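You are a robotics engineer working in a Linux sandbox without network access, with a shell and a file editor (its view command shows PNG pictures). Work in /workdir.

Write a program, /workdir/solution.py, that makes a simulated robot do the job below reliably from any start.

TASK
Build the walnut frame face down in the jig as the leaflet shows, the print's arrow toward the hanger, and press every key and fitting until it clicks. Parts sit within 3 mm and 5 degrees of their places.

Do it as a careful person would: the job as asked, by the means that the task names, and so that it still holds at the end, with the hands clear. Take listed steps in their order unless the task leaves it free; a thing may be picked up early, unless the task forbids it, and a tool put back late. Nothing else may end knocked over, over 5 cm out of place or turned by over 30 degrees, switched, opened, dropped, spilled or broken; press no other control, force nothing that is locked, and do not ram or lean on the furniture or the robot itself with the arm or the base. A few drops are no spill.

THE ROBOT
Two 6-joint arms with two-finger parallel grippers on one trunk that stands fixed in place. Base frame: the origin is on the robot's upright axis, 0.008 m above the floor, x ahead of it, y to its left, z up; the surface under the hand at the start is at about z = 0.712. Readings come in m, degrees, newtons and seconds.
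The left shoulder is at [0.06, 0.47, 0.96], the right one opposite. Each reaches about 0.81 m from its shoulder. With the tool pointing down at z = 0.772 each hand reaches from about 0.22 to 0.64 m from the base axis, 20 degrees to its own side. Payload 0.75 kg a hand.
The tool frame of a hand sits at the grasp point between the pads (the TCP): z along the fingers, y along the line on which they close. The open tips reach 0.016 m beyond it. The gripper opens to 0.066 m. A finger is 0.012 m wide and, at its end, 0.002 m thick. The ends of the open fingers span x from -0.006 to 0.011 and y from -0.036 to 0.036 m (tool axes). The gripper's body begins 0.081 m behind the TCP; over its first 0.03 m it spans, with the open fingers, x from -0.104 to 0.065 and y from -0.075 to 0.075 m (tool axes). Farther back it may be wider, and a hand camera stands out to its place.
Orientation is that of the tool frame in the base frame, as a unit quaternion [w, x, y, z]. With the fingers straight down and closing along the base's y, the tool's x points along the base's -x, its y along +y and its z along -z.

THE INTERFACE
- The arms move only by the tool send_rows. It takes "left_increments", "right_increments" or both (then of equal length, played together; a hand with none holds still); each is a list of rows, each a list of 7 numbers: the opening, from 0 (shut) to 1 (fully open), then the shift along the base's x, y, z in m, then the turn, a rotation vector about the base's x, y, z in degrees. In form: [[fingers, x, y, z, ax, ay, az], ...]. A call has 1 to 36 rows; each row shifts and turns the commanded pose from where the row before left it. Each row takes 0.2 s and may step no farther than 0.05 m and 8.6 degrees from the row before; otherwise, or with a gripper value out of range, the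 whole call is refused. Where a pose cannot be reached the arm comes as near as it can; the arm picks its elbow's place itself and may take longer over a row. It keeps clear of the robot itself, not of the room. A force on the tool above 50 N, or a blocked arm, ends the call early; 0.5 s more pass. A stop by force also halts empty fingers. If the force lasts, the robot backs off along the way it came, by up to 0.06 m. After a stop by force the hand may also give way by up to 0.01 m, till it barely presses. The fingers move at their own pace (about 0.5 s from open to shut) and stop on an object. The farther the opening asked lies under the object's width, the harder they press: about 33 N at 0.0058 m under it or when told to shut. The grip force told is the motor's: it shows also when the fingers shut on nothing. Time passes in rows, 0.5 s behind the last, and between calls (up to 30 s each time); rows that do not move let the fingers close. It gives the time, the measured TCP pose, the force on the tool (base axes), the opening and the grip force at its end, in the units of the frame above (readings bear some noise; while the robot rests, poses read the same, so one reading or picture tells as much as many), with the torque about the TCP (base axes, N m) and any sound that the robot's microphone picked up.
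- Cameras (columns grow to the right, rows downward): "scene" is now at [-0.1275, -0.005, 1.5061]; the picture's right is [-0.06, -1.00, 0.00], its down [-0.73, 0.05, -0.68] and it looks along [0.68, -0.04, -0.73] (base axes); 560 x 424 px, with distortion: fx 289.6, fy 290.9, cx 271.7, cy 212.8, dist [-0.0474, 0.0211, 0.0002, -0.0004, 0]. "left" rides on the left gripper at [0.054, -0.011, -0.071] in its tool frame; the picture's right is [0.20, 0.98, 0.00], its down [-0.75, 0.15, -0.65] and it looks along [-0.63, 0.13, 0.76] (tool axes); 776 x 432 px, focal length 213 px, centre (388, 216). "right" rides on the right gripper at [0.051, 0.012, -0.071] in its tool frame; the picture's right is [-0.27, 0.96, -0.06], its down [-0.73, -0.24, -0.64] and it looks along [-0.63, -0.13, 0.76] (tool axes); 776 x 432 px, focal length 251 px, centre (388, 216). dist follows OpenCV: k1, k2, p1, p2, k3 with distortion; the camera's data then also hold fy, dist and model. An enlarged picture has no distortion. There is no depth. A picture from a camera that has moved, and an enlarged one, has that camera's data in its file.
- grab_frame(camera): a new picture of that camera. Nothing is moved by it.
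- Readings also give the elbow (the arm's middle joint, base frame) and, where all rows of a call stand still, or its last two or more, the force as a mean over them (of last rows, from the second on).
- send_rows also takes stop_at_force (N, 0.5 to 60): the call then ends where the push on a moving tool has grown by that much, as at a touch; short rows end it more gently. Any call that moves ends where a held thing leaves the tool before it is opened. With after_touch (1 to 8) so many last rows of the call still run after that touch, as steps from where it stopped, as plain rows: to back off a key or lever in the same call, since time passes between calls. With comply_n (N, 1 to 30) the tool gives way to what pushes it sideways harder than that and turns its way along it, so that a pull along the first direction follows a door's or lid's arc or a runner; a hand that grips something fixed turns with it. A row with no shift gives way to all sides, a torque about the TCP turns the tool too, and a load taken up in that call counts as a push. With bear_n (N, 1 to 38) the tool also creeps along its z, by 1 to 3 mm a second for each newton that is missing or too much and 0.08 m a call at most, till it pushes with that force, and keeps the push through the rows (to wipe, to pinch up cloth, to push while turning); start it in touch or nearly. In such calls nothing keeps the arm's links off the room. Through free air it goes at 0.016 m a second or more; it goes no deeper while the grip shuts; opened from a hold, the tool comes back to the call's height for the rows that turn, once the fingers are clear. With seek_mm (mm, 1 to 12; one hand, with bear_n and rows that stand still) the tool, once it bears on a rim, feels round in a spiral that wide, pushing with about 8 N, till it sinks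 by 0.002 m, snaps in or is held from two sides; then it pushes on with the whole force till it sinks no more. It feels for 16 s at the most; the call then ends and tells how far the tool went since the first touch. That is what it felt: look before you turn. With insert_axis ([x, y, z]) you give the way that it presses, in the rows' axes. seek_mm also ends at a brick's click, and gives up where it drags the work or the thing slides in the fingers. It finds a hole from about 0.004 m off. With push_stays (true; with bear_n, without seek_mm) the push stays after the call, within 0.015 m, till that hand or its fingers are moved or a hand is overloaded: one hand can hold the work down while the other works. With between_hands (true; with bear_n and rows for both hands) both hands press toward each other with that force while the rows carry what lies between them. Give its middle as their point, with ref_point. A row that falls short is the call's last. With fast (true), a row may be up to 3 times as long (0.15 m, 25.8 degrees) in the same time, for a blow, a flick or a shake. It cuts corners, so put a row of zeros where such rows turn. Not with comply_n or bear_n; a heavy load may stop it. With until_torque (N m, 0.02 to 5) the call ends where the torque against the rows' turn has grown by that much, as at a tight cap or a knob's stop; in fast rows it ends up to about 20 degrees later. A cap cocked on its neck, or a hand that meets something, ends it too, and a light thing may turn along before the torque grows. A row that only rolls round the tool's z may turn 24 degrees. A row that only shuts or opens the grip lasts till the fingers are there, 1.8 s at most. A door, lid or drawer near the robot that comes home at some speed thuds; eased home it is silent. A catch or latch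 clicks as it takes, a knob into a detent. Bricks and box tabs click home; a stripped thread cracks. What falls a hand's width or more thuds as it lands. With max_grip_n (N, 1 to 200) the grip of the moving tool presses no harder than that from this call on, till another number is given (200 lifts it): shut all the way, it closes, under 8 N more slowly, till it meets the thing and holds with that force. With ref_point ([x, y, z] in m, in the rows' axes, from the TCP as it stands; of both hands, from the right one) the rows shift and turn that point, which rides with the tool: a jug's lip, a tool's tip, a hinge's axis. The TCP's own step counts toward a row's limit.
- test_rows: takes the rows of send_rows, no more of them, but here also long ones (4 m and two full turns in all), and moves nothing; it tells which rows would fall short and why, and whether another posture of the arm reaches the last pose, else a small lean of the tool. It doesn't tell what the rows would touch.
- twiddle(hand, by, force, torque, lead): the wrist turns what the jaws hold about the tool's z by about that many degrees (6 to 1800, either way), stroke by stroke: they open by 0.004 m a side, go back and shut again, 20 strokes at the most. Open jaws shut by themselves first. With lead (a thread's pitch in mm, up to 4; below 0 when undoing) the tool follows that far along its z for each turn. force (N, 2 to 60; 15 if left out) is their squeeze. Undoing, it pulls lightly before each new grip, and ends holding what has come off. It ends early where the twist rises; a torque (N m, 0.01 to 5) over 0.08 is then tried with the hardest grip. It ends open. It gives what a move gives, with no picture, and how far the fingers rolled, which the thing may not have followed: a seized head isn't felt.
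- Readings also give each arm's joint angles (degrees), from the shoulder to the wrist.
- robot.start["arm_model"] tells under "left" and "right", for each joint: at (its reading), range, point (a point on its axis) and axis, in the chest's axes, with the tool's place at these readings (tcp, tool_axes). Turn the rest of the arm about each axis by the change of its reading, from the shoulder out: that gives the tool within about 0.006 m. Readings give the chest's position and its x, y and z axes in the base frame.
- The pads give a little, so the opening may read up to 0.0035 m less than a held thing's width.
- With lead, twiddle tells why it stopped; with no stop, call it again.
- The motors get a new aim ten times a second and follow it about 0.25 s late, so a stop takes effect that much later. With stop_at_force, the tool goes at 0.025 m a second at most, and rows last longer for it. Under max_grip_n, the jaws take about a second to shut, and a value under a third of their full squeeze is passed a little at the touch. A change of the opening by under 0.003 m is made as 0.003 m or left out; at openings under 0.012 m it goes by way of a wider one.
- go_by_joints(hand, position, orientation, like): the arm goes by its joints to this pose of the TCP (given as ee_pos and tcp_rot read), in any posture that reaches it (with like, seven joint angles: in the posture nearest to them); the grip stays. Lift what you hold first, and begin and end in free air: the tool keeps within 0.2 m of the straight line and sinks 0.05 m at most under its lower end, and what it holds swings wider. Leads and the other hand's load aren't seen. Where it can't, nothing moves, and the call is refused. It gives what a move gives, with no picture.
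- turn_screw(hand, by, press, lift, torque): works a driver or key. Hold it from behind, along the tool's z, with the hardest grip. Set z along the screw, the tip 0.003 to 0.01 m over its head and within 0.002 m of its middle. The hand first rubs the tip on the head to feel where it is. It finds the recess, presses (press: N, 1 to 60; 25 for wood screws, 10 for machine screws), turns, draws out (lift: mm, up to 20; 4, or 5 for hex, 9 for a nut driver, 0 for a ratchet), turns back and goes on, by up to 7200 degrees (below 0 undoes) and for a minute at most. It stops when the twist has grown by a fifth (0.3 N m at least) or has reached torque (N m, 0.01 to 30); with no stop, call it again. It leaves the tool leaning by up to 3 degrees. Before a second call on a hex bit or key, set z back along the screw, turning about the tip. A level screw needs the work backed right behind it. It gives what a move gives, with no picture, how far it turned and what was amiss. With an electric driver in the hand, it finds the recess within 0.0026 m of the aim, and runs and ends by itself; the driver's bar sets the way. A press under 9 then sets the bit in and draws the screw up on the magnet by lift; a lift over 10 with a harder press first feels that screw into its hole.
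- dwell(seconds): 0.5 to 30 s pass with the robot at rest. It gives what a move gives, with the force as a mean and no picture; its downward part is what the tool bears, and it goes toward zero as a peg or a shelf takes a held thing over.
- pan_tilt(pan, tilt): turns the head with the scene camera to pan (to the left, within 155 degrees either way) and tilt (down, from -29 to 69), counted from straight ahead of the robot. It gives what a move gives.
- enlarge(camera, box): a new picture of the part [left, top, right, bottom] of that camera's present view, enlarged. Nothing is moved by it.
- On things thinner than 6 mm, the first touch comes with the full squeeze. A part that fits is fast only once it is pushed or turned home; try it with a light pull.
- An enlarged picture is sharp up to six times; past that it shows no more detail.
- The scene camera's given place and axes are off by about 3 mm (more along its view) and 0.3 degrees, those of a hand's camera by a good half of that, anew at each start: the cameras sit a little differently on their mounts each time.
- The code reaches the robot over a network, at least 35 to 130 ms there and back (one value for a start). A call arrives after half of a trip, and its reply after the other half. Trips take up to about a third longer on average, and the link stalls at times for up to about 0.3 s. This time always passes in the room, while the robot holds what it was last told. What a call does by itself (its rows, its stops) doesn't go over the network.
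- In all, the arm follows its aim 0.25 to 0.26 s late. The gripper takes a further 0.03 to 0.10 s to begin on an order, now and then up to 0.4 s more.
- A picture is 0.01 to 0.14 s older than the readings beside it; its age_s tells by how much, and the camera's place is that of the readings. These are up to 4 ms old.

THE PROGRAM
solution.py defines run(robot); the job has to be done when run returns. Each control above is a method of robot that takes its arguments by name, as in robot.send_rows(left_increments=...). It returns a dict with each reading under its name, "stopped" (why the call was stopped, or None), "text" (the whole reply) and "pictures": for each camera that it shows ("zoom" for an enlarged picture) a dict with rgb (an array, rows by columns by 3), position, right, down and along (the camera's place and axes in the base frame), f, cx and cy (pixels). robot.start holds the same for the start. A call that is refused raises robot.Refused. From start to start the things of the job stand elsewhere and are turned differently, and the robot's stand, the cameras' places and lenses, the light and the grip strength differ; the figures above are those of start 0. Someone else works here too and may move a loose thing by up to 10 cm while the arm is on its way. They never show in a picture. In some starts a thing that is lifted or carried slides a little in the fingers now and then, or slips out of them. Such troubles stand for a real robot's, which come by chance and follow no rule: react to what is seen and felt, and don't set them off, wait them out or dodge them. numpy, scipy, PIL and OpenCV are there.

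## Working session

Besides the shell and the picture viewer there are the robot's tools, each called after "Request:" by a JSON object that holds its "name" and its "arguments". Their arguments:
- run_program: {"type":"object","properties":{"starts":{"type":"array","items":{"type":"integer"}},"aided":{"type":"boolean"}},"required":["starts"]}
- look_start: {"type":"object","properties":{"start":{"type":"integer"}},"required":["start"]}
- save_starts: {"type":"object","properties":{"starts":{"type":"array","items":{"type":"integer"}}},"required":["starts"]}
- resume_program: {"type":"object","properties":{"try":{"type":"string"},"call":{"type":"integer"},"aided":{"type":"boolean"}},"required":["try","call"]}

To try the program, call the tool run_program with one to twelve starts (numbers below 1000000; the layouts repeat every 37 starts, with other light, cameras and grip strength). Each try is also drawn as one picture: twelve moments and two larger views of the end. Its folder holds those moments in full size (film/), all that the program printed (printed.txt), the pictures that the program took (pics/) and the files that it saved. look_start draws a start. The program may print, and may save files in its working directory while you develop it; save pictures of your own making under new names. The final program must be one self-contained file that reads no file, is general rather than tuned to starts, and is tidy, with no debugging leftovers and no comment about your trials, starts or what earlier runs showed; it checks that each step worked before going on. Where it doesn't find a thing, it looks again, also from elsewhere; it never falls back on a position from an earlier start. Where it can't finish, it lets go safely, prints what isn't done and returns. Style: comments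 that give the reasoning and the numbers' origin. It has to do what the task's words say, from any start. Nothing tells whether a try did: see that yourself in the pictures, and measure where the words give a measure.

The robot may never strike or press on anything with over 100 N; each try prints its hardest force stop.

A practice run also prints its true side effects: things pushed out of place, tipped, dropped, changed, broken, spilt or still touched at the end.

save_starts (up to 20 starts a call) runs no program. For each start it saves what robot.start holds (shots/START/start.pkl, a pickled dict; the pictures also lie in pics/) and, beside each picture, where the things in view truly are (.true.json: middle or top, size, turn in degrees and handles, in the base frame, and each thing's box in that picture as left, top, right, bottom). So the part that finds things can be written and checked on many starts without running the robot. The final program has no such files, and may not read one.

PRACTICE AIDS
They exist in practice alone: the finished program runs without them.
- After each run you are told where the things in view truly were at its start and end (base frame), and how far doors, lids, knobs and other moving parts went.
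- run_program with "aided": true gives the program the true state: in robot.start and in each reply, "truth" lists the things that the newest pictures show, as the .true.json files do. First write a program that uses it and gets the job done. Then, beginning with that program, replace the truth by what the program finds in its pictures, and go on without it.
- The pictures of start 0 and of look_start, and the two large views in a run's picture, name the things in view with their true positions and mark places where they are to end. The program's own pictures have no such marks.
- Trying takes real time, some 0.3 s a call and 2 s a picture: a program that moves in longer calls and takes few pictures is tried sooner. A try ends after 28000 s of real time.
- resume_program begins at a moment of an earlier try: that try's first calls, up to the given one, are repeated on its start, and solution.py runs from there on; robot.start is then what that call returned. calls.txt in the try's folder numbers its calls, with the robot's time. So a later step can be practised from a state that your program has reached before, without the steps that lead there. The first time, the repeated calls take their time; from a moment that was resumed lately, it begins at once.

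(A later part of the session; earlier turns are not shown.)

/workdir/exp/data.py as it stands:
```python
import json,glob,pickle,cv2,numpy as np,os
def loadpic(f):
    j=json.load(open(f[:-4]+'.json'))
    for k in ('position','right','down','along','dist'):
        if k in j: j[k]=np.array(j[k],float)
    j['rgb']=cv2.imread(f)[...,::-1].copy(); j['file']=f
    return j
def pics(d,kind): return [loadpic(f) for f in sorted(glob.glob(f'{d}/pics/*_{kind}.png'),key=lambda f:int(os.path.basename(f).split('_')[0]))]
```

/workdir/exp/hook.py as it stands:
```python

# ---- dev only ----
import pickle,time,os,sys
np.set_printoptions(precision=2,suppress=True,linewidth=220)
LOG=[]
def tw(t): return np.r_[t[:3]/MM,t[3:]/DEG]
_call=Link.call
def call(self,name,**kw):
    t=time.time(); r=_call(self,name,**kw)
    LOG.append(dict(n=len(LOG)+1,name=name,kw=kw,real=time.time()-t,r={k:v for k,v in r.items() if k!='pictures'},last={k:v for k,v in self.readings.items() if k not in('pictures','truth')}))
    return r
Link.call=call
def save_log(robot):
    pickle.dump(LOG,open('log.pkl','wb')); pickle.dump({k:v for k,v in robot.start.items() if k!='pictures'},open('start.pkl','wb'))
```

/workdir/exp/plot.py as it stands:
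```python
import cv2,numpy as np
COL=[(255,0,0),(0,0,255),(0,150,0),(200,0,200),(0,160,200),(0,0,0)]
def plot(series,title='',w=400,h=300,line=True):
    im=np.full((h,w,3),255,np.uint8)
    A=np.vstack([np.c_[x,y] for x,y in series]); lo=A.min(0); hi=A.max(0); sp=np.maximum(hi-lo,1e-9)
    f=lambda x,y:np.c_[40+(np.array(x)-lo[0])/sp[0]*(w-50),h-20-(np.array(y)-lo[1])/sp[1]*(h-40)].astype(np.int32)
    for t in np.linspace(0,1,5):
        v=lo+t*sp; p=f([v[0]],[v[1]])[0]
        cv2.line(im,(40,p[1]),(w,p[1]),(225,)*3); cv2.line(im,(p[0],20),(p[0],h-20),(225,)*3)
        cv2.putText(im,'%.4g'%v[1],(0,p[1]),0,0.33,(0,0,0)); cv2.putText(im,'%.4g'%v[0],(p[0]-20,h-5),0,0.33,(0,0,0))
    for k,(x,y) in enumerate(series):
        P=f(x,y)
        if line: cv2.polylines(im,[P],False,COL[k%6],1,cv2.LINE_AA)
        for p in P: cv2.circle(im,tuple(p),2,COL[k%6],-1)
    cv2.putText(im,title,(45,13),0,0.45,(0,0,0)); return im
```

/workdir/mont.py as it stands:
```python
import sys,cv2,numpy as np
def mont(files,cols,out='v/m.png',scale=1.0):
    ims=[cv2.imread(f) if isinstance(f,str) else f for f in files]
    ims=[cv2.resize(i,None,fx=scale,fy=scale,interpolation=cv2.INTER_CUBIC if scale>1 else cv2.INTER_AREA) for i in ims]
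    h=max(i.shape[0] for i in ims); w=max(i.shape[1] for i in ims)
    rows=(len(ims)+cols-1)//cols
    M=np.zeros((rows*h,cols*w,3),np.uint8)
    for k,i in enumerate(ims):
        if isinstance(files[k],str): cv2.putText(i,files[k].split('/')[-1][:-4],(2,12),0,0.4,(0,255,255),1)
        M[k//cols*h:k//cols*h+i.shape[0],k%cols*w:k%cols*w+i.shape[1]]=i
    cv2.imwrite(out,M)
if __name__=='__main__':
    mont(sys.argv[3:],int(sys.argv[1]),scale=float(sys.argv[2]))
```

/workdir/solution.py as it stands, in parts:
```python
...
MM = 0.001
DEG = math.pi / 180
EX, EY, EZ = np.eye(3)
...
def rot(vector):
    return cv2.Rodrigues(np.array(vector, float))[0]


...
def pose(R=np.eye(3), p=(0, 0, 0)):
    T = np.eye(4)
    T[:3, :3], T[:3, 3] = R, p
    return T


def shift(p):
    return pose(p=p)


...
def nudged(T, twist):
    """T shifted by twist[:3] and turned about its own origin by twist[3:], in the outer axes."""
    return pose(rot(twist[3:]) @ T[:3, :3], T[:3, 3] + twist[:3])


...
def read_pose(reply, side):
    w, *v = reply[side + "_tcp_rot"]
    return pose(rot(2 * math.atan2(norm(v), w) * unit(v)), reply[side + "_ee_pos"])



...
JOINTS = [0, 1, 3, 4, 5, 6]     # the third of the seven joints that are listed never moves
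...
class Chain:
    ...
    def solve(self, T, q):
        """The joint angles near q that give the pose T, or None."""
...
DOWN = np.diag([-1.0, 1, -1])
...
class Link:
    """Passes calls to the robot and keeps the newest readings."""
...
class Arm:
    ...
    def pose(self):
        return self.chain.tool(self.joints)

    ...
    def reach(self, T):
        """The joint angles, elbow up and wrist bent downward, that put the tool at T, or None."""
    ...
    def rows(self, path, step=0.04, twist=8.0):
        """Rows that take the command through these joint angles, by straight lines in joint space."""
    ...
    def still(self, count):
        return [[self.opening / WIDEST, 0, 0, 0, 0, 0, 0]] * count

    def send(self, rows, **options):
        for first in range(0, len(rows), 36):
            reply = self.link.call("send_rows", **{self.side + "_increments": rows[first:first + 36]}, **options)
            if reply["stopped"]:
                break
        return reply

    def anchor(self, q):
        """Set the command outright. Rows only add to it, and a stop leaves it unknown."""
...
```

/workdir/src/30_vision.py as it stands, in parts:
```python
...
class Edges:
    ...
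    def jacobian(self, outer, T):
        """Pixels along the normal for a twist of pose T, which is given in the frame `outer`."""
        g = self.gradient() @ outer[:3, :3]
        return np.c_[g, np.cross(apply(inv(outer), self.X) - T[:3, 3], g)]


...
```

```bash
cd /workdir; head -64 runs/007_start0/printed.txt | cut -c1-175; ls runs/007_start0/pics/*.png; python3 - <<'E'
import pickle,numpy as np
L=pickle.load(open('runs/007_start0/log.pkl','rb'))
X=np.array([(1,len(l['kw']['left_increments']),l['real']) for l in L if l['name']=='send_rows'])
print(np.linalg.lstsq(X[:,:2],X[:,2])[0],[ (l['name'],round(l['real'],1)) for l in L if l['name']!='send_rows'])
E
python3 mont.py 3 1 runs/007_start0/pics/*zoom.png
```

```text
/workdir/runs/007_start0 True 2
hand pic 0 6
hand pic 2 8
hand pic 3 10
q [47.16 50.97 54.85  0.03 74.22 39.93]
d 0 (-2.05  1.09 -3.40) (-1.59  2.17 -2.00) ( 1.44  0.58  2.30) ( 1.59  0.16  2.60) ( 0.18  0.11 -0.30) [ 0.11 -0.06 -0.58 -2.45 -0.05 -0.58]
d 0 ( 0.15 -0.04  0.40) ( 0.78  0.06  1.50) (-3.18  0.05 -4.60) ( 2.79 -0.71  1.10) ( 0.31 -0.60  0.30) [ 0.11 -0.13 -0.82 -2.45  0.19 -0.21]
d 0 ( 0.22 -0.21 -0.10) ( 0.02 -0.57  0.70) (-0.44  0.40  0.10) (-0.07 -0.22 -0.00) (-0.08  0.06 -1.30) [ 0.12 -0.2  -0.49 -2.45  0.21 -0.57]
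d 0 (-0.66  0.27 -2.30) ( 0.01 -0.49 -1.10) (-0.08 -0.14 -0.70) (-0.22 -0.00 -0.10) (-0.23  0.14  1.40) [ 0.07 -0.19 -0.4  -2.45 -0.25 -0.61]
d 0 (-0.06  0.40 -2.50) (-1.06  0.65 -1.70) (-1.08 -0.84 -1.50) ( 1.31 -0.33  1.80) ( 0.50  0.56  0.60) [ 0.07 -0.18 -0.51 -2.45 -0.25 -0.52]
d 0 (-1.58  0.47 -2.10) ( 1.25  0.44 -0.10) ( 0.78 -0.22  0.30) (-1.02  0.63 -2.60) (-1.66  0.68 -1.10) [ 0.18 -0.12 -0.41 -2.45 -0.89 -0.66]
d 0 ( 0.66 -0.56  1.20) (-0.74  0.87 -1.00) ( 0.16 -0.37 -1.50) (-1.33 -0.21 -0.40) ( 1.24  0.95  1.80) [ 0.18 -0.04 -0.59 -2.45 -0.09 -0.58]
d 1 (-0.92 -0.70 -0.30) ( 0.42 -0.58  1.30) (-0.46  0.24 -3.00) ( 1.00 -0.84 -1.20) (-2.38  0.66 -2.60) [ 0.1  -0.12 -0.68 -2.45 -0.35 -0.65]
d 1 (-1.68  0.05  0.20) ( 0.37  0.06  1.90) ( 0.79  0.22 -1.20) ( 0.02 -0.03 -1.50) ( 0.66 -0.07 -0.70) [ 0.06 -0.09 -0.67 -2.45 -0.22 -0.29]
d 1 (-1.25  0.75 -3.50) (-0.63 -0.50 -0.50) ( 1.08 -0.72  2.40) ( 0.97  0.33  1.80) (-2.01  0.36 -4.20) [ 0.11 -0.13 -0.64 -2.45 -0.51 -0.36]
d 1 (-0.37 -0.24 -1.00) (-2.99 -0.13 -2.70) (-2.49 -0.18 -3.20) ( 0.27 -0.29  1.50) ( 0.42 -0.42  1.40) [ 0.05 -0.27 -0.43 -2.45 -1.29 -0.43]
d 1 ( 0.39  1.05  0.60) ( 0.17 -0.52  1.80) ( 0.31  1.26  0.10) (-0.13 -0.11  0.20) (-0.91 -0.06 -1.90) [ 0.04 -0.14 -0.64 -2.45 -0.02 -0.36]
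d 1 ( 0.70  1.09 -0.80) (-3.51  0.08 -6.10) (-3.05 -0.89 -2.20) ( 0.43  0.66 -0.70) ( 2.06  0.65  1.30) [ 0.16 -0.04 -0.71 -2.45 -0.77 -0.25]
d 1 ( 1.84 -0.73  2.20) (-0.16 -0.09  1.20) (-2.16  0.40 -2.80) (-3.06 -0.13 -4.90) ( 1.26 -0.32  0.60) [ 0.18 -0.12 -0.49 -2.45 -0.67 -0.85]
down 2 [-2.71  4.51 -7.89  0.65  0.8   0.1 ] [-1.6  2.9  1.5] [ 0.16 -0.18 -0.83 -0.16 -0.    0.12] None
down 4 [-2.41  4.21 -9.69  0.64  0.68  0.1 ] [-1.4  1.5  2.2] [ 0.13 -0.2  -0.76 -0.07  0.02  0.06] None
down 6 [ -2.71   4.31 -12.19   0.65   0.8    0.1 ] [-2.5  3.7  2.9] [ 0.15 -0.26 -0.74 -0.16 -0.01  0.11] None
down 8 [ -3.01   4.61 -14.99   0.77   0.9   -0.02] [-3.5  3.5  2.4] [ 0.14 -0.39 -0.66 -0.15 -0.14  0.22] None
down 10 [ -2.71   4.21 -16.19   0.65   0.8   -0.02] [-2.8  3.   2.2] [ 0.14 -0.29 -0.68 -0.16 -0.04  0.22] None
down 12 [ -2.21   3.81 -17.79   0.53   0.69  -0.02] [-2.8  2.   1.8] [ 0.15 -0.27 -0.64 -0.16  0.06  0.23] None
down 14 [ -2.81   4.51 -20.59   0.77   0.9   -0.02] [-3.2  3.5  2.7] [ 0.15 -0.41 -0.52 -0.15 -0.24  0.23] None
down 16 [ -2.61   4.31 -22.79   0.65   0.8   -0.02] [-1.9  2.6  2. ] [ 0.15 -0.37 -0.65 -0.16  0.    0.23] None
down 18 [ -3.11   4.61 -24.59   0.77   0.9   -0.02] [-3.7  5.5  4.2] [ 0.14 -0.36 -0.64 -0.15 -0.19  0.21] None
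down 20 [ -3.11   4.61 -24.69   0.77   0.9   -0.02] [-5.2  7.3  5.6] [ 0.14 -0.16 -0.65 -0.15 -0.38  0.21] None
down 22 [ -3.11   4.61 -24.69   0.77   0.9   -0.02] [-7.5  9.1  9. ] [ 0.14  0.05 -0.66 -0.15 -0.57  0.21] None
down 24 [ -3.11   4.61 -24.69   0.77   0.9   -0.02] [-8.8  9.3 10.2] [ 0.14  0.26 -0.67 -0.15 -0.77  0.21] None
down 26 [ -3.01   4.51 -24.79   0.77   0.9   -0.13] [-10.6  12.1  13.4] [ 0.14  0.43 -0.62 -0.15 -0.99  0.33] None
down 28 [ -3.01   4.51 -24.79   0.77   0.9   -0.13] [-11.2  13.   16. ] [ 0.14  0.65 -0.65 -0.15 -1.18  0.33] None
down 30 [ -3.01   4.41 -24.89   0.77   0.9   -0.13] [-13.7  15.2  18.4] [ 0.13  0.84 -0.64 -0.15 -1.38  0.32] None
down 32 [ -2.91   4.41 -24.89   0.77   0.9   -0.24] [-12.4  14.2  22.1] [ 0.14  1.04 -0.63 -0.15 -1.59  0.44] None
down 34 [ -2.91   4.31 -24.99   0.77   0.79  -0.36] [-14.1  15.7  24.3] [ 0.1   1.3  -0.77 -0.07 -1.63  0.48] None
down 36 [ -2.81   4.31 -24.99   0.77   0.79  -0.36] [-15.2  18.2  25.9] [ 0.11  1.51 -0.78 -0.07 -1.83  0.49] None
down 38 [ -2.81   4.31 -24.99   0.77   0.79  -0.36] [-17.2  19.8  28.1] [ 0.11  1.73 -0.82 -0.07 -2.02  0.49] None
down 40 [ -2.11   3.51 -24.99   0.65   0.68  -0.47] [-18.3  19.9  29. ] [ 0.11  1.84 -0.62 -0.07 -2.16  0.61] None
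down 42 [ -2.11   3.51 -24.99   0.65   0.68  -0.47] [-18.4  21.2  30.1] [ 0.11  2.07 -0.66 -0.07 -2.34  0.61] None
down 44 [ -2.11   3.51 -25.09   0.65   0.68  -0.47] [-20.   23.   31.9] [ 0.11  2.29 -0.71 -0.07 -2.51  0.61] None
down 46 [ -2.11   3.41 -25.09   0.65   0.68  -0.47] [-22.8  25.9  34.9] [ 0.1   2.5  -0.73 -0.07 -2.7   0.6 ] None
bear 10 [ -5.21   7.11 -24.69   1.25   1.22   0.44] [-11.1  11.6  13.2] None ['time_s: 166.2']
after [ -5.21   7.11 -24.69   1.25   1.22   0.44] [-11.2  12.6  13.5]
bear 30 [ -4.61   6.21 -25.09   1.13   1.11  -0.01] [-18.4  20.   30.6] None ['time_s: 170.2']
after [ -4.61   6.11 -25.09   1.13   1.11  -0.01] [-19.6  21.2  30.9]
up60 [ -9.81  12.41 -13.19   2.84   2.73   0.33]
q [ 46.14  61.09  41.29   0.04  44.58 169.9 ]
d 0 ( 0.80 -0.33 -0.80) ( 0.01  0.01 -2.90) (-1.69  0.26 -2.80) ( 0.73 -0.54  1.50) (-0.22  1.06 -2.10) [ 0.15 -0.06 -0.78 -2.45 -0.21 -0.74]
d 0 (-0.53 -1.44 -1.10) ( 1.77  0.09  1.20) (-0.35 -0.09 -4.70) (-0.49 -0.09 -3.30) (-1.63  0.02 -3.40) [ 0.15 -0.13 -1.06 -2.45 -0.37 -0.08]
d 0 (-1.47 -0.92 -6.20) (-1.69 -0.43 -5.10) (-2.29  0.84 -4.20) (-0.42 -0.40 -0.30) ( 0.07 -0.46  2.00) [ 0.07 -0.14 -0.26 -2.45 -0.46 -1.37]
d 0 (-0.72  0.14 -0.70) ( 0.35 -0.34 -0.00) ( 0.97  0.17  1.30) ( 1.61  0.11  3.30) ( 0.35 -0.48  0.40) [ 0.09 -0.07 -0.7  -2.45  0.1  -0.7 ]
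d 0 (-0.81 -1.01 -4.40) ( 0.78  0.93 -0.80) (-2.66 -0.48 -6.00) (-0.04 -0.50  2.20) ( 1.30 -0.40  4.60) [ 0.1  -0.16 -0.74 -2.45  0.11 -0.3 ]
d 0 (-3.70  0.82 -4.40) ( 1.76  0.15  1.00) ( 1.26  0.21  0.30) (-0.20 -0.74 -0.40) (-0.65  0.53 -0.10) [ 0.11 -0.09 -0.36 -2.45 -0.56 -1.1 ]
d 0 ( 0.99  0.20  0.40) (-0.20 -0.32  0.50) (-0.76 -0.76 -2.20) (-0.63 -0.33 -0.70) ( 0.63  0.26  1.40) [ 0.1  -0.16 -0.6  -2.45 -0.6  -0.55]
d 1 ( 0.75 -0.38  1.50) (-3.15 -0.11 -7.20) (-0.98  1.00 -1.20) ( 1.30  0.20  2.40) ( 0.39  0.11 -0.20) [ 0.04 -0.06 -0.95 -2.45  0.13 -0.94]
d 1 ( 0.27  0.11 -1.50) (-0.87  0.51 -1.00) ( 1.60  0.77  4.20) (-1.78  0.42 -2.50) (-2.62 -0.45 -5.10) [ 0.07 -0.01 -0.21 -2.45 -1.26 -1.32]
d 1 (-1.29 -0.17 -9.80) (-1.72 -0.04 -8.80) ( 0.83  0.01 -2.20) ( 1.11  0.02 -0.60) ( 0.19  0.07  0.40) [ 0.07  0.01 -0.84 -2.45  0.1  -0.61]
d 1 (-3.23 -1.43 -11.80) (-3.76  0.32 -9.90) (-2.07  0.50 -5.80) ( 0.28 -0.37 -0.30) ( 1.98 -0.48  5.30) [ 0.1  -0.13 -0.44 -2.45 -0.31 -0.82]
d 1 (-1.04 -0.38  2.30) ( 1.21  0.23  0.70) (-3.16 -0.29 -7.90) (-0.97 -0.59 -3.90) ( 0.07  0.77  1.00) [ 0.15 -0.16  0.03 -2.45 -0.97 -0.89]
d 1 (-4.29  0.92 -8.30) ( 0.21 -1.61 -0.80) ( 2.35  0.91  2.80) ( 1.39 -0.24  3.40) (-1.53  0.48 -2.50) [ 0.06 -0.13 -0.09 -2.45 -1.36 -1.18]
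d 1 (-0.57  0.56 -1.20) (-0.48 -0.22 -2.20) ( 0.36  0.23 -0.10) (-0.92  0.34 -0.30) ( 2.43 -0.65  2.80) [ 0.04 -0.09 -0.68 -2.45 -1.05 -0.53]
down 2 [ -5.54   1.54 -10.48   0.57   0.67   0.11] [-0.5  0.5  2. ] [-0.28  0.13 -1.61  0.22  0.61 -0.55] None
down 4 [ -5.24   1.94 -12.88   0.57   0.67   0.11] [-2.4  1.   1.7] [-0.23  0.1  -1.64  0.18  0.67 -0.47] None
runs/007_start0/pics/000_left.png
runs/007_start0/pics/000_right.png
runs/007_start0/pics/000_scene.png
runs/007_start0/pics/005_scene.png
runs/007_start0/pics/008_zoom.png
runs/007_start0/pics/011_zoom.png
runs/007_start0/pics/013_zoom.png
[0.35268282 0.09001427] [('go_by_joints', 1.2), ('go_by_joints', 0.9), ('pan_tilt', 0.5), ('grab_frame', 0.6), ('enlarge', 0.6), ('enlarge', 0.6), ('enlarge', 0.4), ('go_by_joints', 0.5), ('go_by_joints', 0.5)]
```

View /workdir/v/m.png

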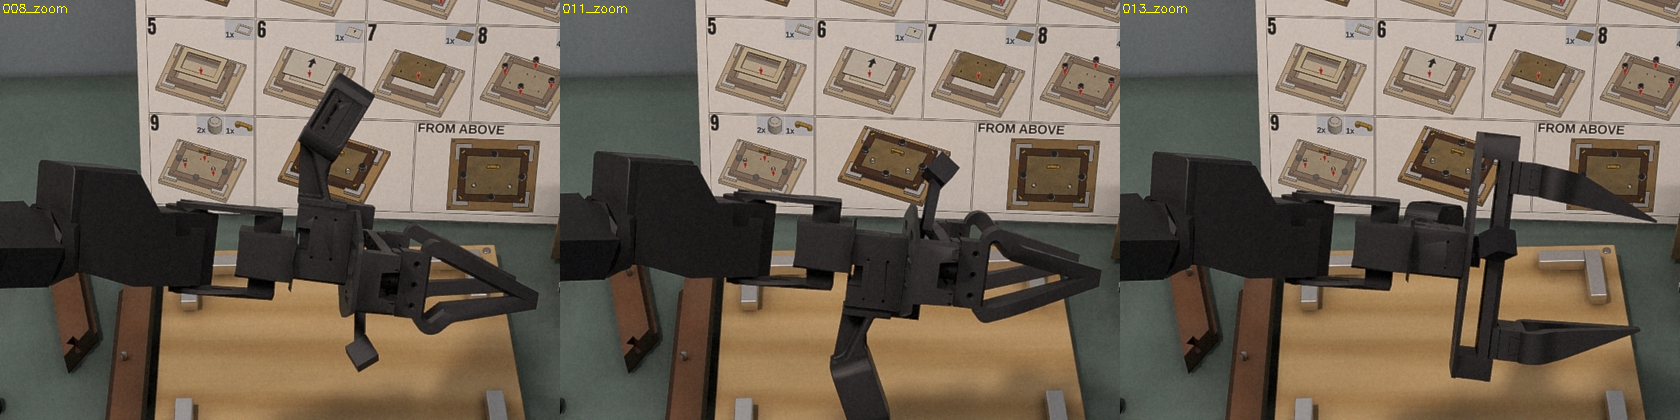

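```bash
cd /workdir
cat > exp/f9.py <<'E'
from dev import *
d=sys.argv[1]; L=pickle.load(open(d+'/log.pkl','rb')); st=pickle.load(open(d+'/start.pkl','rb')); K=Chain(st,'left')
C=[];Q=[]
for l in L:
    kw=l['kw']; r=l['last']; rough=np.radians(r['left_joint angles'])[JOINTS]
    if l['name']=='go_by_joints' and kw['hand']=='left': T=read_pose({'a_tcp_rot':kw['orientation'],'a_ee_pos':kw['position']},'a')
    elif 'left_increments' in kw:
        for row in kw['left_increments']: T=nudged(T,np.r_[row[1:4],np.radians(row[4:])])
    else: continue
    C.append(K.solve(T,rough)/DEG); Q.append(K.solve(read_pose(r,'left'),rough)/DEG)
C=np.array(C);Q=np.array(Q); a,b=int(sys.argv[2]),int(sys.argv[3]); n=np.arange(a,b)
mont([plot([(n,C[a:b,j]),(n,Q[a:b,j])],'joint %d blue cmd red q'%j,w=900,h=300) for j in range(6)],2)
E
python3 exp/f9.py runs/007_start0 5 66
```

```text
(no output)
```

View /workdir/v/m.png

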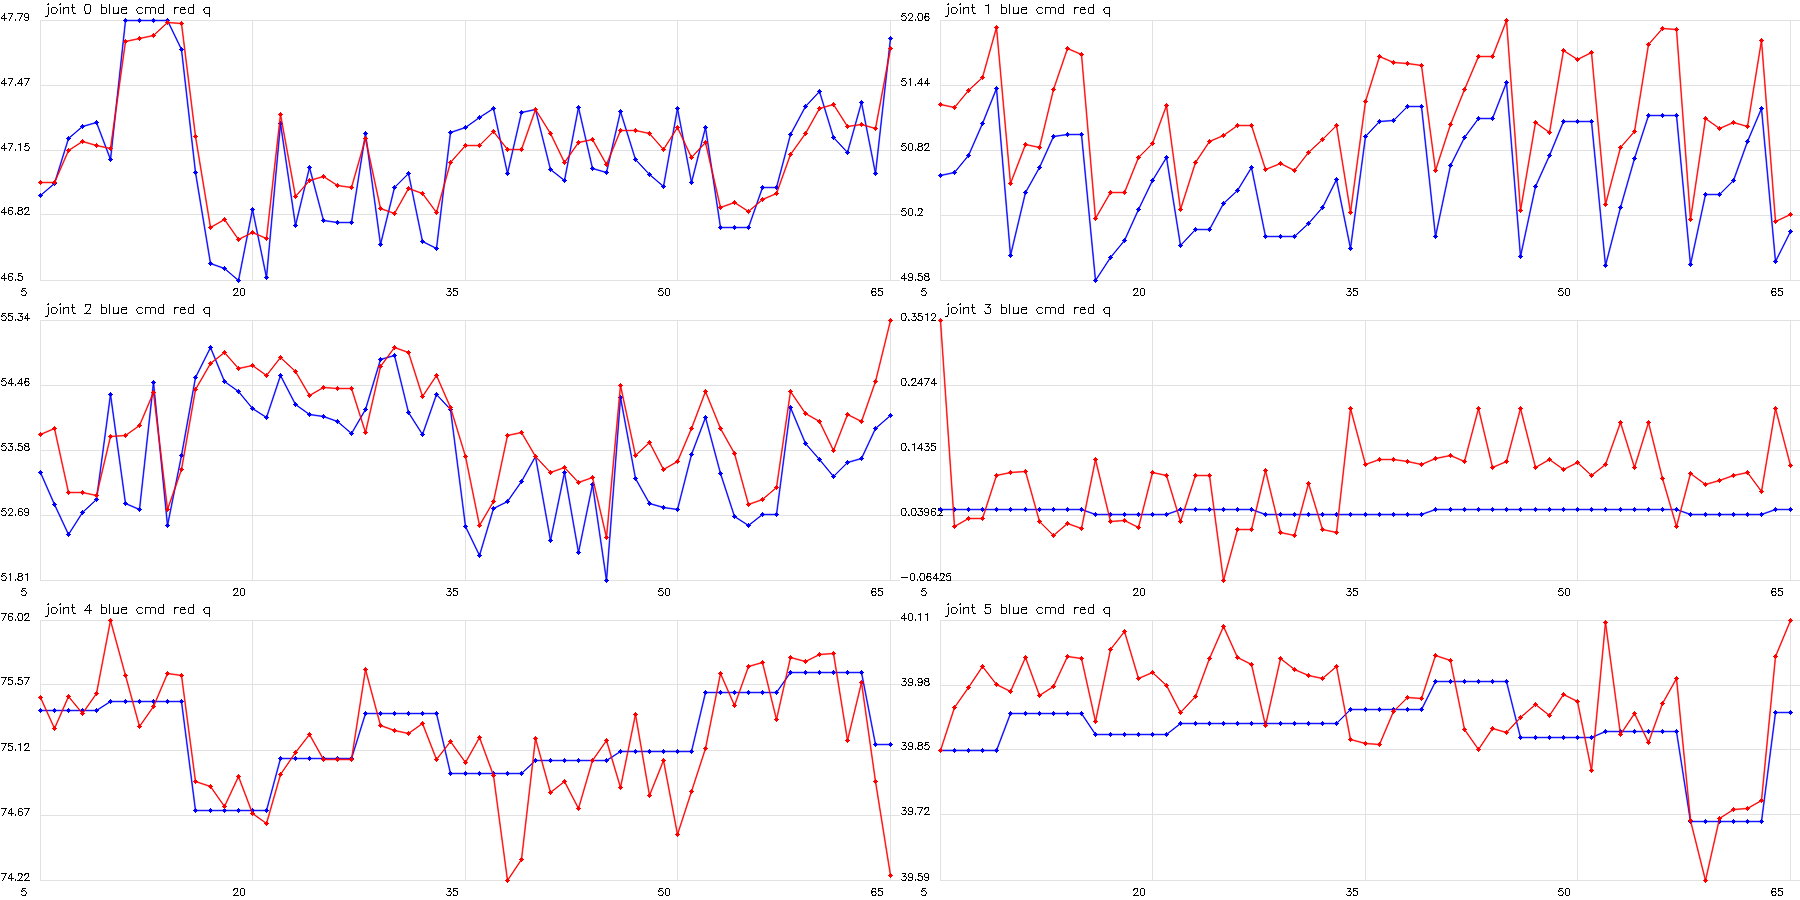

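```bash
cd /workdir; cat >> exp/f9.py <<'E'
M=[l for l in L if (l['name']=='go_by_joints' and l['kw']['hand']=='left') or 'left_increments' in l['kw']]
for i in range(35,52):
    r=M[i]['last']; print(i,C[i][[0,1,2,4]],Q[i][[0,1,2,4]],np.array(r['left_joint angles'])[[0,1,3,5]],r['left_elbow'],r['left_ee_pos'],r['left_tcp_rot'],len(M[i]['kw']['left_increments']),r['time_s'])
E
python3 exp/f9.py runs/007_start0 5 66
```

```text
35 [47.26 50.95 52.54 74.96] [47.17 51.28 53.48 75.04] [47.2 51.4 53.3 75.2] [0.2451, 0.271, 1.101] [0.4418, 0.0575, 0.8249] [0.001, 0.063, 0.998, -0.002] 2 61.7
36 [47.31 51.09 52.14 74.96] [47.17 51.71 52.55 75.21] [47.2 51.6 52.7 75.1] [0.245, 0.27, 1.1] [0.4437, 0.0554, 0.8254] [0.003, 0.063, 0.998, -0.004] 2 62.8
37 [47.35 51.1  52.78 74.96] [47.24 51.66 52.87 74.95] [47.2 51.6 52.9 74.9] [0.245, 0.27, 1.1] [0.4429, 0.0553, 0.8243] [0.003, 0.063, 0.998, -0.004] 2 63.8
38 [47.03 51.23 52.88 74.96] [47.15 51.64 53.77 74.22] [47.1 51.7 53.7 74.3] [0.245, 0.2699, 1.0987] [0.4423, 0.0572, 0.8199] [0.002, 0.062, 0.998, -0.003] 2 64.9
39 [47.33 51.23 53.15 74.96] [47.15 51.62 53.81 74.37] [47.1 51.6 53.8 74.4] [0.245, 0.2699, 1.0987] [0.4419, 0.0577, 0.8199] [0.001, 0.062, 0.998, -0.002] 2 66.0
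40 [47.35 49.99 53.48 75.05] [47.35 50.63 53.48 75.2 ] [47.4 50.6 53.5 75.2] [0.2431, 0.2718, 1.1039] [0.4411, 0.0556, 0.8313] [0.004, 0.063, 0.998, -0.005] 5 67.7
41 [47.05 50.67 52.35 75.05] [47.23 51.06 53.26 74.83] [47.2 51.1 53.2 74.9] [0.244, 0.271, 1.102] [0.4429, 0.0554, 0.8282] [0.005, 0.062, 0.998, -0.006] 2 68.7
42 [47.   50.94 53.28 75.05] [47.08 51.39 53.34 74.9 ] [47.1 51.3 53.6 74.7] [0.245, 0.2709, 1.1009] [0.443, 0.0574, 0.8245] [0.002, 0.062, 0.998, -0.003] 2 69.8
43 [47.36 51.11 52.19 75.05] [47.18 51.71 53.13 74.72] [47.2 51.7 53.2 74.7] [0.2451, 0.27, 1.0989] [0.4427, 0.0559, 0.8225] [0.002, 0.063, 0.998, -0.004] 2 70.9
44 [47.05 51.11 53.11 75.05] [47.2  51.71 53.2  75.05] [47.2 51.7 53.2 75. ] [0.2451, 0.27, 1.0989] [0.4418, 0.0571, 0.8221] [0.0, 0.063, 0.998, -0.001] 2 72.0
45 [47.03 51.46 51.81 75.05] [47.08 52.06 52.39 75.19] [47.1 52.1 52.3 75.3] [0.2462, 0.27, 1.0969] [0.4444, 0.056, 0.8228] [0.002, 0.062, 0.998, -0.003] 2 73.0
46 [47.34 49.8  54.29 75.11] [47.25 50.25 54.45 74.86] [47.3 50.2 54.6 74.8] [0.2419, 0.2728, 1.106] [0.4399, 0.058, 0.8301] [0.002, 0.063, 0.998, -0.004] 5 74.7
47 [47.1  50.47 53.19 75.11] [47.25 51.08 53.51 75.37] [47.3 51.  53.7 75.2] [0.2439, 0.2711, 1.103] [0.4407, 0.0576, 0.8267] [0.0, 0.063, 0.998, -0.001] 3 75.9
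48 [47.03 50.77 52.86 75.11] [47.23 50.98 53.68 74.81] [47.3 51.  53.7 74.8] [0.2439, 0.2711, 1.103] [0.4417, 0.0567, 0.8268] [0.003, 0.063, 0.998, -0.004] 3 77.2
49 [46.97 51.09 52.79 75.11] [47.15 51.77 53.31 75.05] [47.2 51.7 53.5 74.9] [0.2451, 0.27, 1.0989] [0.4417, 0.0579, 0.821] [-0.001, 0.062, 0.998, 0.0] 3 78.5
50 [47.35 51.09 52.77 75.11] [47.26 51.68 53.42 74.54] [47.3 51.7 53.3 74.7] [0.2451, 0.27, 1.0989] [0.4419, 0.0561, 0.8213] [0.002, 0.063, 0.998, -0.003] 3 79.8
51 [46.99 51.09 53.51 75.11] [47.11 51.74 53.87 74.83] [47.1 51.8 53.9 74.8] [0.2451, 0.27, 1.0989] [0.4407, 0.0596, 0.8184] [-0.003, 0.063, 0.998, 0.002] 3 81.1
```

```bash
cd /workdir; head -13 exp/f9.py | grep -v '^mont' | grep -v '^M=' > exp/f10.py; cat >> exp/f10.py <<'E'
M=[l for l in L if (l['name']=='go_by_joints' and l['kw']['hand']=='left') or 'left_increments' in l['kw']]
tau=np.array([-K.jacobian(q*DEG)[1].T@np.r_[l['last']['left_force'],l['last']['left_ft_torque']] for q,l in zip(Q,M)])
D=C-Q; ok=np.ones(len(M),bool); bad=False
for i,l in enumerate(M):
    if 'bear_n' in l['kw']: bad=True
    if l['name']=='go_by_joints': bad=False
    ok[i]=not bad
h=np.arange(len(M))<len(M)//2
mont([plot([(D[ok&h,j],tau[ok&h,j]),(D[ok&~h,j],tau[ok&~h,j])],'joint %d torque vs cmd-q'%j,w=600,h=400,line=False) for j in range(6)],3)
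E
python3 exp/f10.py runs/007_start0 5 66
```

```text
(no output)
```

View /workdir/v/m.png

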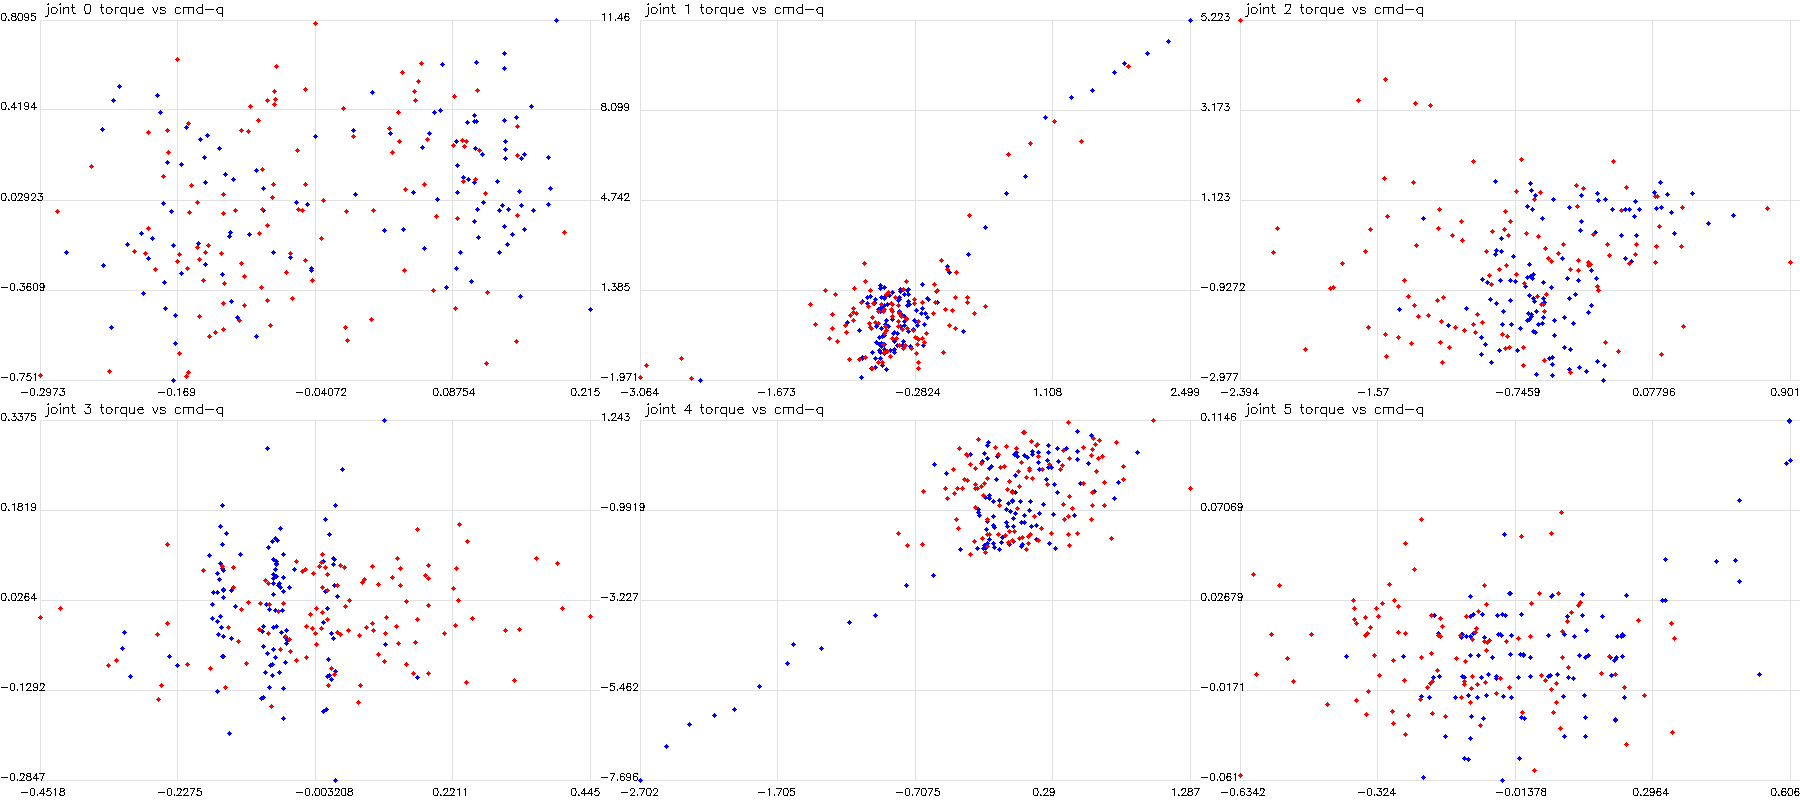

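```bash
cd /workdir; cat >> exp/hook.py <<'E'
def run(robot):
    try: go(robot)
    finally: save_log(robot)
E
cat > exp/e6.py <<'E'
def go(robot):
    L=Link(robot); A=[Arm(L,s) for s in('left','right')]; rng=np.random.default_rng(0)
    for a in A: a.anchor(a.reach(pose(DOWN,(0.24,0.6*a.sign,1.0))))
    a=A[0]; z0=0.72; out=open('out.txt','w')
    def P(*x): print(*x,file=out,flush=True)
    for X,lean in (((0.44,0.06),0),((0.54,-0.03),33)):
        az=math.atan2(X[1]-.47,X[0]-.06); Z=rot(EZ*az); R=Z@rot(-EY*lean*DEG)@rot(EZ*(170 if lean else 40)*DEG)@DOWN
        T0=pose(R,(*X,z0+0.11)); err=lambda T:'(%5.2f %5.2f %5.2f)'%tuple(Z.T@(a.pose[:3,3]-T[:3,3])/MM)
        def approach(T,still=1):
            a.send(a.rows([a.reach(shift(Z@[0,t*MM,h*MM])@T) for t,h in ((4,45),(3,25),(2,12),(1,4),(0,0))])+a.still(still)); return err(T)
        approach(T0)
        P('same  ',*[approach(T0) for i in range(4)],approach(T0,0),approach(T0,5))
        P('radial',*[approach(shift(Z@[i*.3*MM,0,0])@T0) for i in range(1,9)])
        P('tang  ',*[approach(shift(Z@[0,i*.3*MM,0])@T0) for i in range(1,6)])
        P('random',*[approach(shift(rng.uniform(-3,3,3)*MM)@T0) for i in range(1,9)])
        for how in ('rows','goj'):
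            approach(T0); q0=a.joints; c0=a.command
            for i in (1,2,3,4,5,6,5,4,3,2,1,0):
                c=c0+np.eye(6)[2]*i*0.3*DEG
                if how=='rows': a.send(a.rows([c]))
                else: a.anchor(c)
                P(how,'%.1f'%(i*0.3),(a.joints-q0)[[0,1,2,4]]/DEG,L.readings['time_s'])
E
cat src/*.py exp/hook.py exp/e6.py > solution.py
```

```text
(no output)
```

Request:
{"name": "run_program", "arguments": {"starts": [0], "aided": true}}

```text
start 0: the program ran to its end; ended at 180 s after 110 calls; force stops 0; side effects: none; picture: runs/008_start0/film.png
truly, at the start (base frame, m): long moulding middle [0.472, 0.16, 0.728], turned 2.0 degrees; short moulding middle [0.569, 0.224, 0.728], turned -165.0 degrees; long moulding middle [0.466, 0.415, 0.728], turned 16.0 degrees; short moulding middle [0.572, 0.328, 0.728], turned -9.0 degrees; acrylic pane middle [0.489, -0.319, 0.787], turned -88.0 degrees; window mount middle [0.531, -0.318, 0.788], turned -88.0 degrees; red pickup print middle [0.573, -0.316, 0.788], turned -88.0 degrees; studded backing board middle [0.612, -0.315, 0.788], turned -88.0 degrees; dovetail key middle [0.312, -0.147, 0.719], turned 150.0 degrees; retaining button middle [0.438, 0.278, 0.718], turned 17.0 degrees; dovetail key middle [0.386, -0.384, 0.719], turned 7.0 degrees; retaining button middle [0.324, 0.009, 0.718], turned 7.0 degrees; dovetail key middle [0.396, -0.436, 0.719], turned -156.0 degrees; dovetail key middle [0.455, -0.428, 0.719], turned 60.0 degrees; retaining button middle [0.306, 0.068, 0.718], turned 114.0 degrees; sawtooth hanger middle [0.333, -0.232, 0.717], turned 124.0 degrees
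truly, at the end (base frame, m): long moulding middle [0.472, 0.16, 0.728], turned 2.0 degrees; short moulding middle [0.569, 0.224, 0.728], turned -165.0 degrees; long moulding middle [0.466, 0.415, 0.728], turned 16.0 degrees; short moulding middle [0.572, 0.328, 0.728], turned -9.0 degrees; acrylic pane middle [0.489, -0.319, 0.787], turned -88.0 degrees; window mount middle [0.531, -0.318, 0.788], turned -88.0 degrees; red pickup print middle [0.573, -0.316, 0.788], turned -88.0 degrees; studded backing board middle [0.612, -0.315, 0.788], turned -88.0 degrees; dovetail key middle [0.312, -0.147, 0.719], turned 150.0 degrees; retaining button middle [0.438, 0.278, 0.718], turned 17.0 degrees; dovetail key middle [0.386, -0.384, 0.719], turned 7.0 degrees; retaining button middle [0.324, 0.009, 0.718], turned 7.0 degrees; dovetail key middle [0.396, -0.436, 0.719], turned -156.0 degrees; dovetail key middle [0.455, -0.428, 0.719], turned 60.0 degrees; retaining button middle [0.306, 0.068, 0.718], turned 114.0 degrees; sawtooth hanger middle [0.333, -0.232, 0.717], turned 124.0 degrees
```

```bash
cd /workdir; cat runs/008_start0/out.txt
```

```text
same   (-1.05  1.66 -4.40) (-0.97  1.31 -5.20) (-2.24  1.12 -4.70) (-0.41  1.47 -2.70) (-0.79  2.09 -3.90) (-1.06  1.80 -4.00)
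radial (-0.69  1.05 -4.10) ( 0.49  1.17 -3.40) ( 0.24  1.67 -3.40) (-1.11  1.42 -5.50) ( 0.57  1.49 -4.20) ( 0.06  1.41 -4.10) ( 0.75  1.31 -3.70) ( 0.54  0.96 -3.40)
tang   ( 0.03  0.76 -6.20) ( 0.44  0.90 -5.30) (-0.59  1.55 -7.20) ( 0.18  1.50 -5.70) ( 1.45  1.24 -3.70)
random ( 1.25  2.35 -5.05) ( 1.69  1.71 -4.38) ( 1.45  1.74 -4.06) ( 2.16  2.34 -4.32) ( 2.63  2.69 -3.08) ( 0.91  2.49 -6.45) ( 1.84  2.52 -3.57) ( 1.82  1.93 -3.98)
rows 0.3 [0.04 0.24 0.48 0.01] 70.5
rows 0.6 [-0.02  0.22  0.83 -0.24] 71.4
rows 0.9 [-0.01  0.31  1.24 -0.33] 72.3
rows 1.2 [ 0.    0.4   1.51 -0.29] 73.3
rows 1.5 [ 0.02  0.37  1.63 -0.22] 74.1
rows 1.8 [ 0.04  0.31  2.46 -0.58] 75.0
rows 1.5 [0.01 0.34 2.15 0.1 ] 75.9
rows 1.2 [0.02 0.32 1.61 0.18] 76.9
rows 0.9 [0.02 0.46 1.11 0.38] 77.8
rows 0.6 [-0.01  0.41  0.76  0.37] 78.7
rows 0.3 [0.01 0.49 0.41 0.4 ] 79.5
rows 0.0 [0.02 0.5  0.37 0.43] 80.4
goj 0.3 [ 0.1  -0.15  1.99 -0.95] 83.4
goj 0.6 [ 0.13 -0.12  2.99 -1.49] 84.2
goj 0.9 [ 0.15 -0.07  2.94 -1.09] 85.1
goj 1.2 [ 0.16 -0.07  3.25 -1.23] 86.1
goj 1.5 [ 0.13 -0.    3.15 -0.96] 86.9
goj 1.8 [ 0.15 -0.1   4.11 -1.41] 87.8
goj 1.5 [ 0.11 -0.11  4.05 -1.17] 88.7
goj 1.2 [ 0.24 -0.18  3.85 -1.16] 89.5
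goj 0.9 [ 0.27 -0.04  3.48 -1.1 ] 90.5
goj 0.6 [ 0.26 -0.12  2.86 -0.96] 91.4
goj 0.3 [ 0.26 -0.04  2.2  -0.62] 92.2
goj 0.0 [ 0.23 -0.06  2.22 -1.35] 93.1
same   (-2.21  0.73 -7.20) (-3.50  1.56 -9.50) (-1.44  1.10 -8.80) (-2.49  0.59 -10.40) (-1.93  0.88 -8.90) (-0.03  1.41 -6.70)
radial (-1.40  2.03 -9.00) ( 0.07  1.71 -6.50) (-2.27  1.17 -11.40) (-1.49  0.56 -7.60) (-0.79 -0.27 -6.00) (-0.12  1.02 -9.30) (-0.73  2.15 -10.00) (-0.80  1.24 -9.70)
tang   (-1.44  1.09 -12.40) (-1.61  2.05 -12.60) (-1.44  0.20 -12.50) (-0.40  1.13 -10.30) (-1.26  1.09 -12.50)
random (-0.01  0.99 -8.18) ( 1.13  0.87 -7.00) ( 0.33  1.16 -9.21) (-0.98  0.06 -13.96) (-0.58  1.22 -15.10) ( 1.18  0.32 -7.03) ( 1.28  1.73 -6.55) ( 2.67  1.82 -6.34)
rows 0.3 [-0.02  0.15  0.3  -0.23] 157.6
rows 0.6 [-0.03 -0.03  1.11 -0.48] 158.4
rows 0.9 [-0.03 -0.09  1.63 -0.67] 159.3
rows 1.2 [-0.02  0.13  1.65 -0.43] 160.2
rows 1.5 [-0.01  0.09  2.11 -0.56] 161.1
rows 1.8 [-0.06 -0.02  2.44 -0.44] 161.9
rows 1.5 [ 0.   -0.02  2.44 -0.4 ] 162.8
rows 1.2 [0.   0.16 1.65 0.18] 163.7
rows 0.9 [-0.01  0.07  1.69 -0.76] 164.5
rows 0.6 [ 0.01  0.11  1.61 -0.47] 165.4
rows 0.3 [-0.04 -0.03  0.94  0.03] 166.4
rows 0.0 [-0.04  0.1   0.62  0.06] 167.3
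goj 0.3 [ 0.02 -0.16  4.36 -2.35] 170.3
goj 0.6 [ 0.03 -0.14  4.84 -2.73] 171.2
goj 0.9 [ 0.05 -0.08  4.73 -2.31] 172.1
goj 1.2 [ 0.09 -0.14  5.24 -2.34] 172.9
goj 1.5 [ 0.04 -0.06  5.4  -2.36] 173.8
goj 1.8 [ 0.07 -0.15  5.83 -2.33] 174.7
goj 1.5 [ 0.07 -0.15  5.83 -2.33] 175.6
goj 1.2 [ 0.13  0.    5.24 -1.82] 176.4
goj 0.9 [ 0.13 -0.04  5.18 -1.86] 177.3
goj 0.6 [ 0.12 -0.09  4.95 -1.85] 178.2
goj 0.3 [ 0.11  0.01  4.5  -1.92] 179.0
goj 0.0 [ 0.1   0.05  3.93 -1.63] 179.9
```

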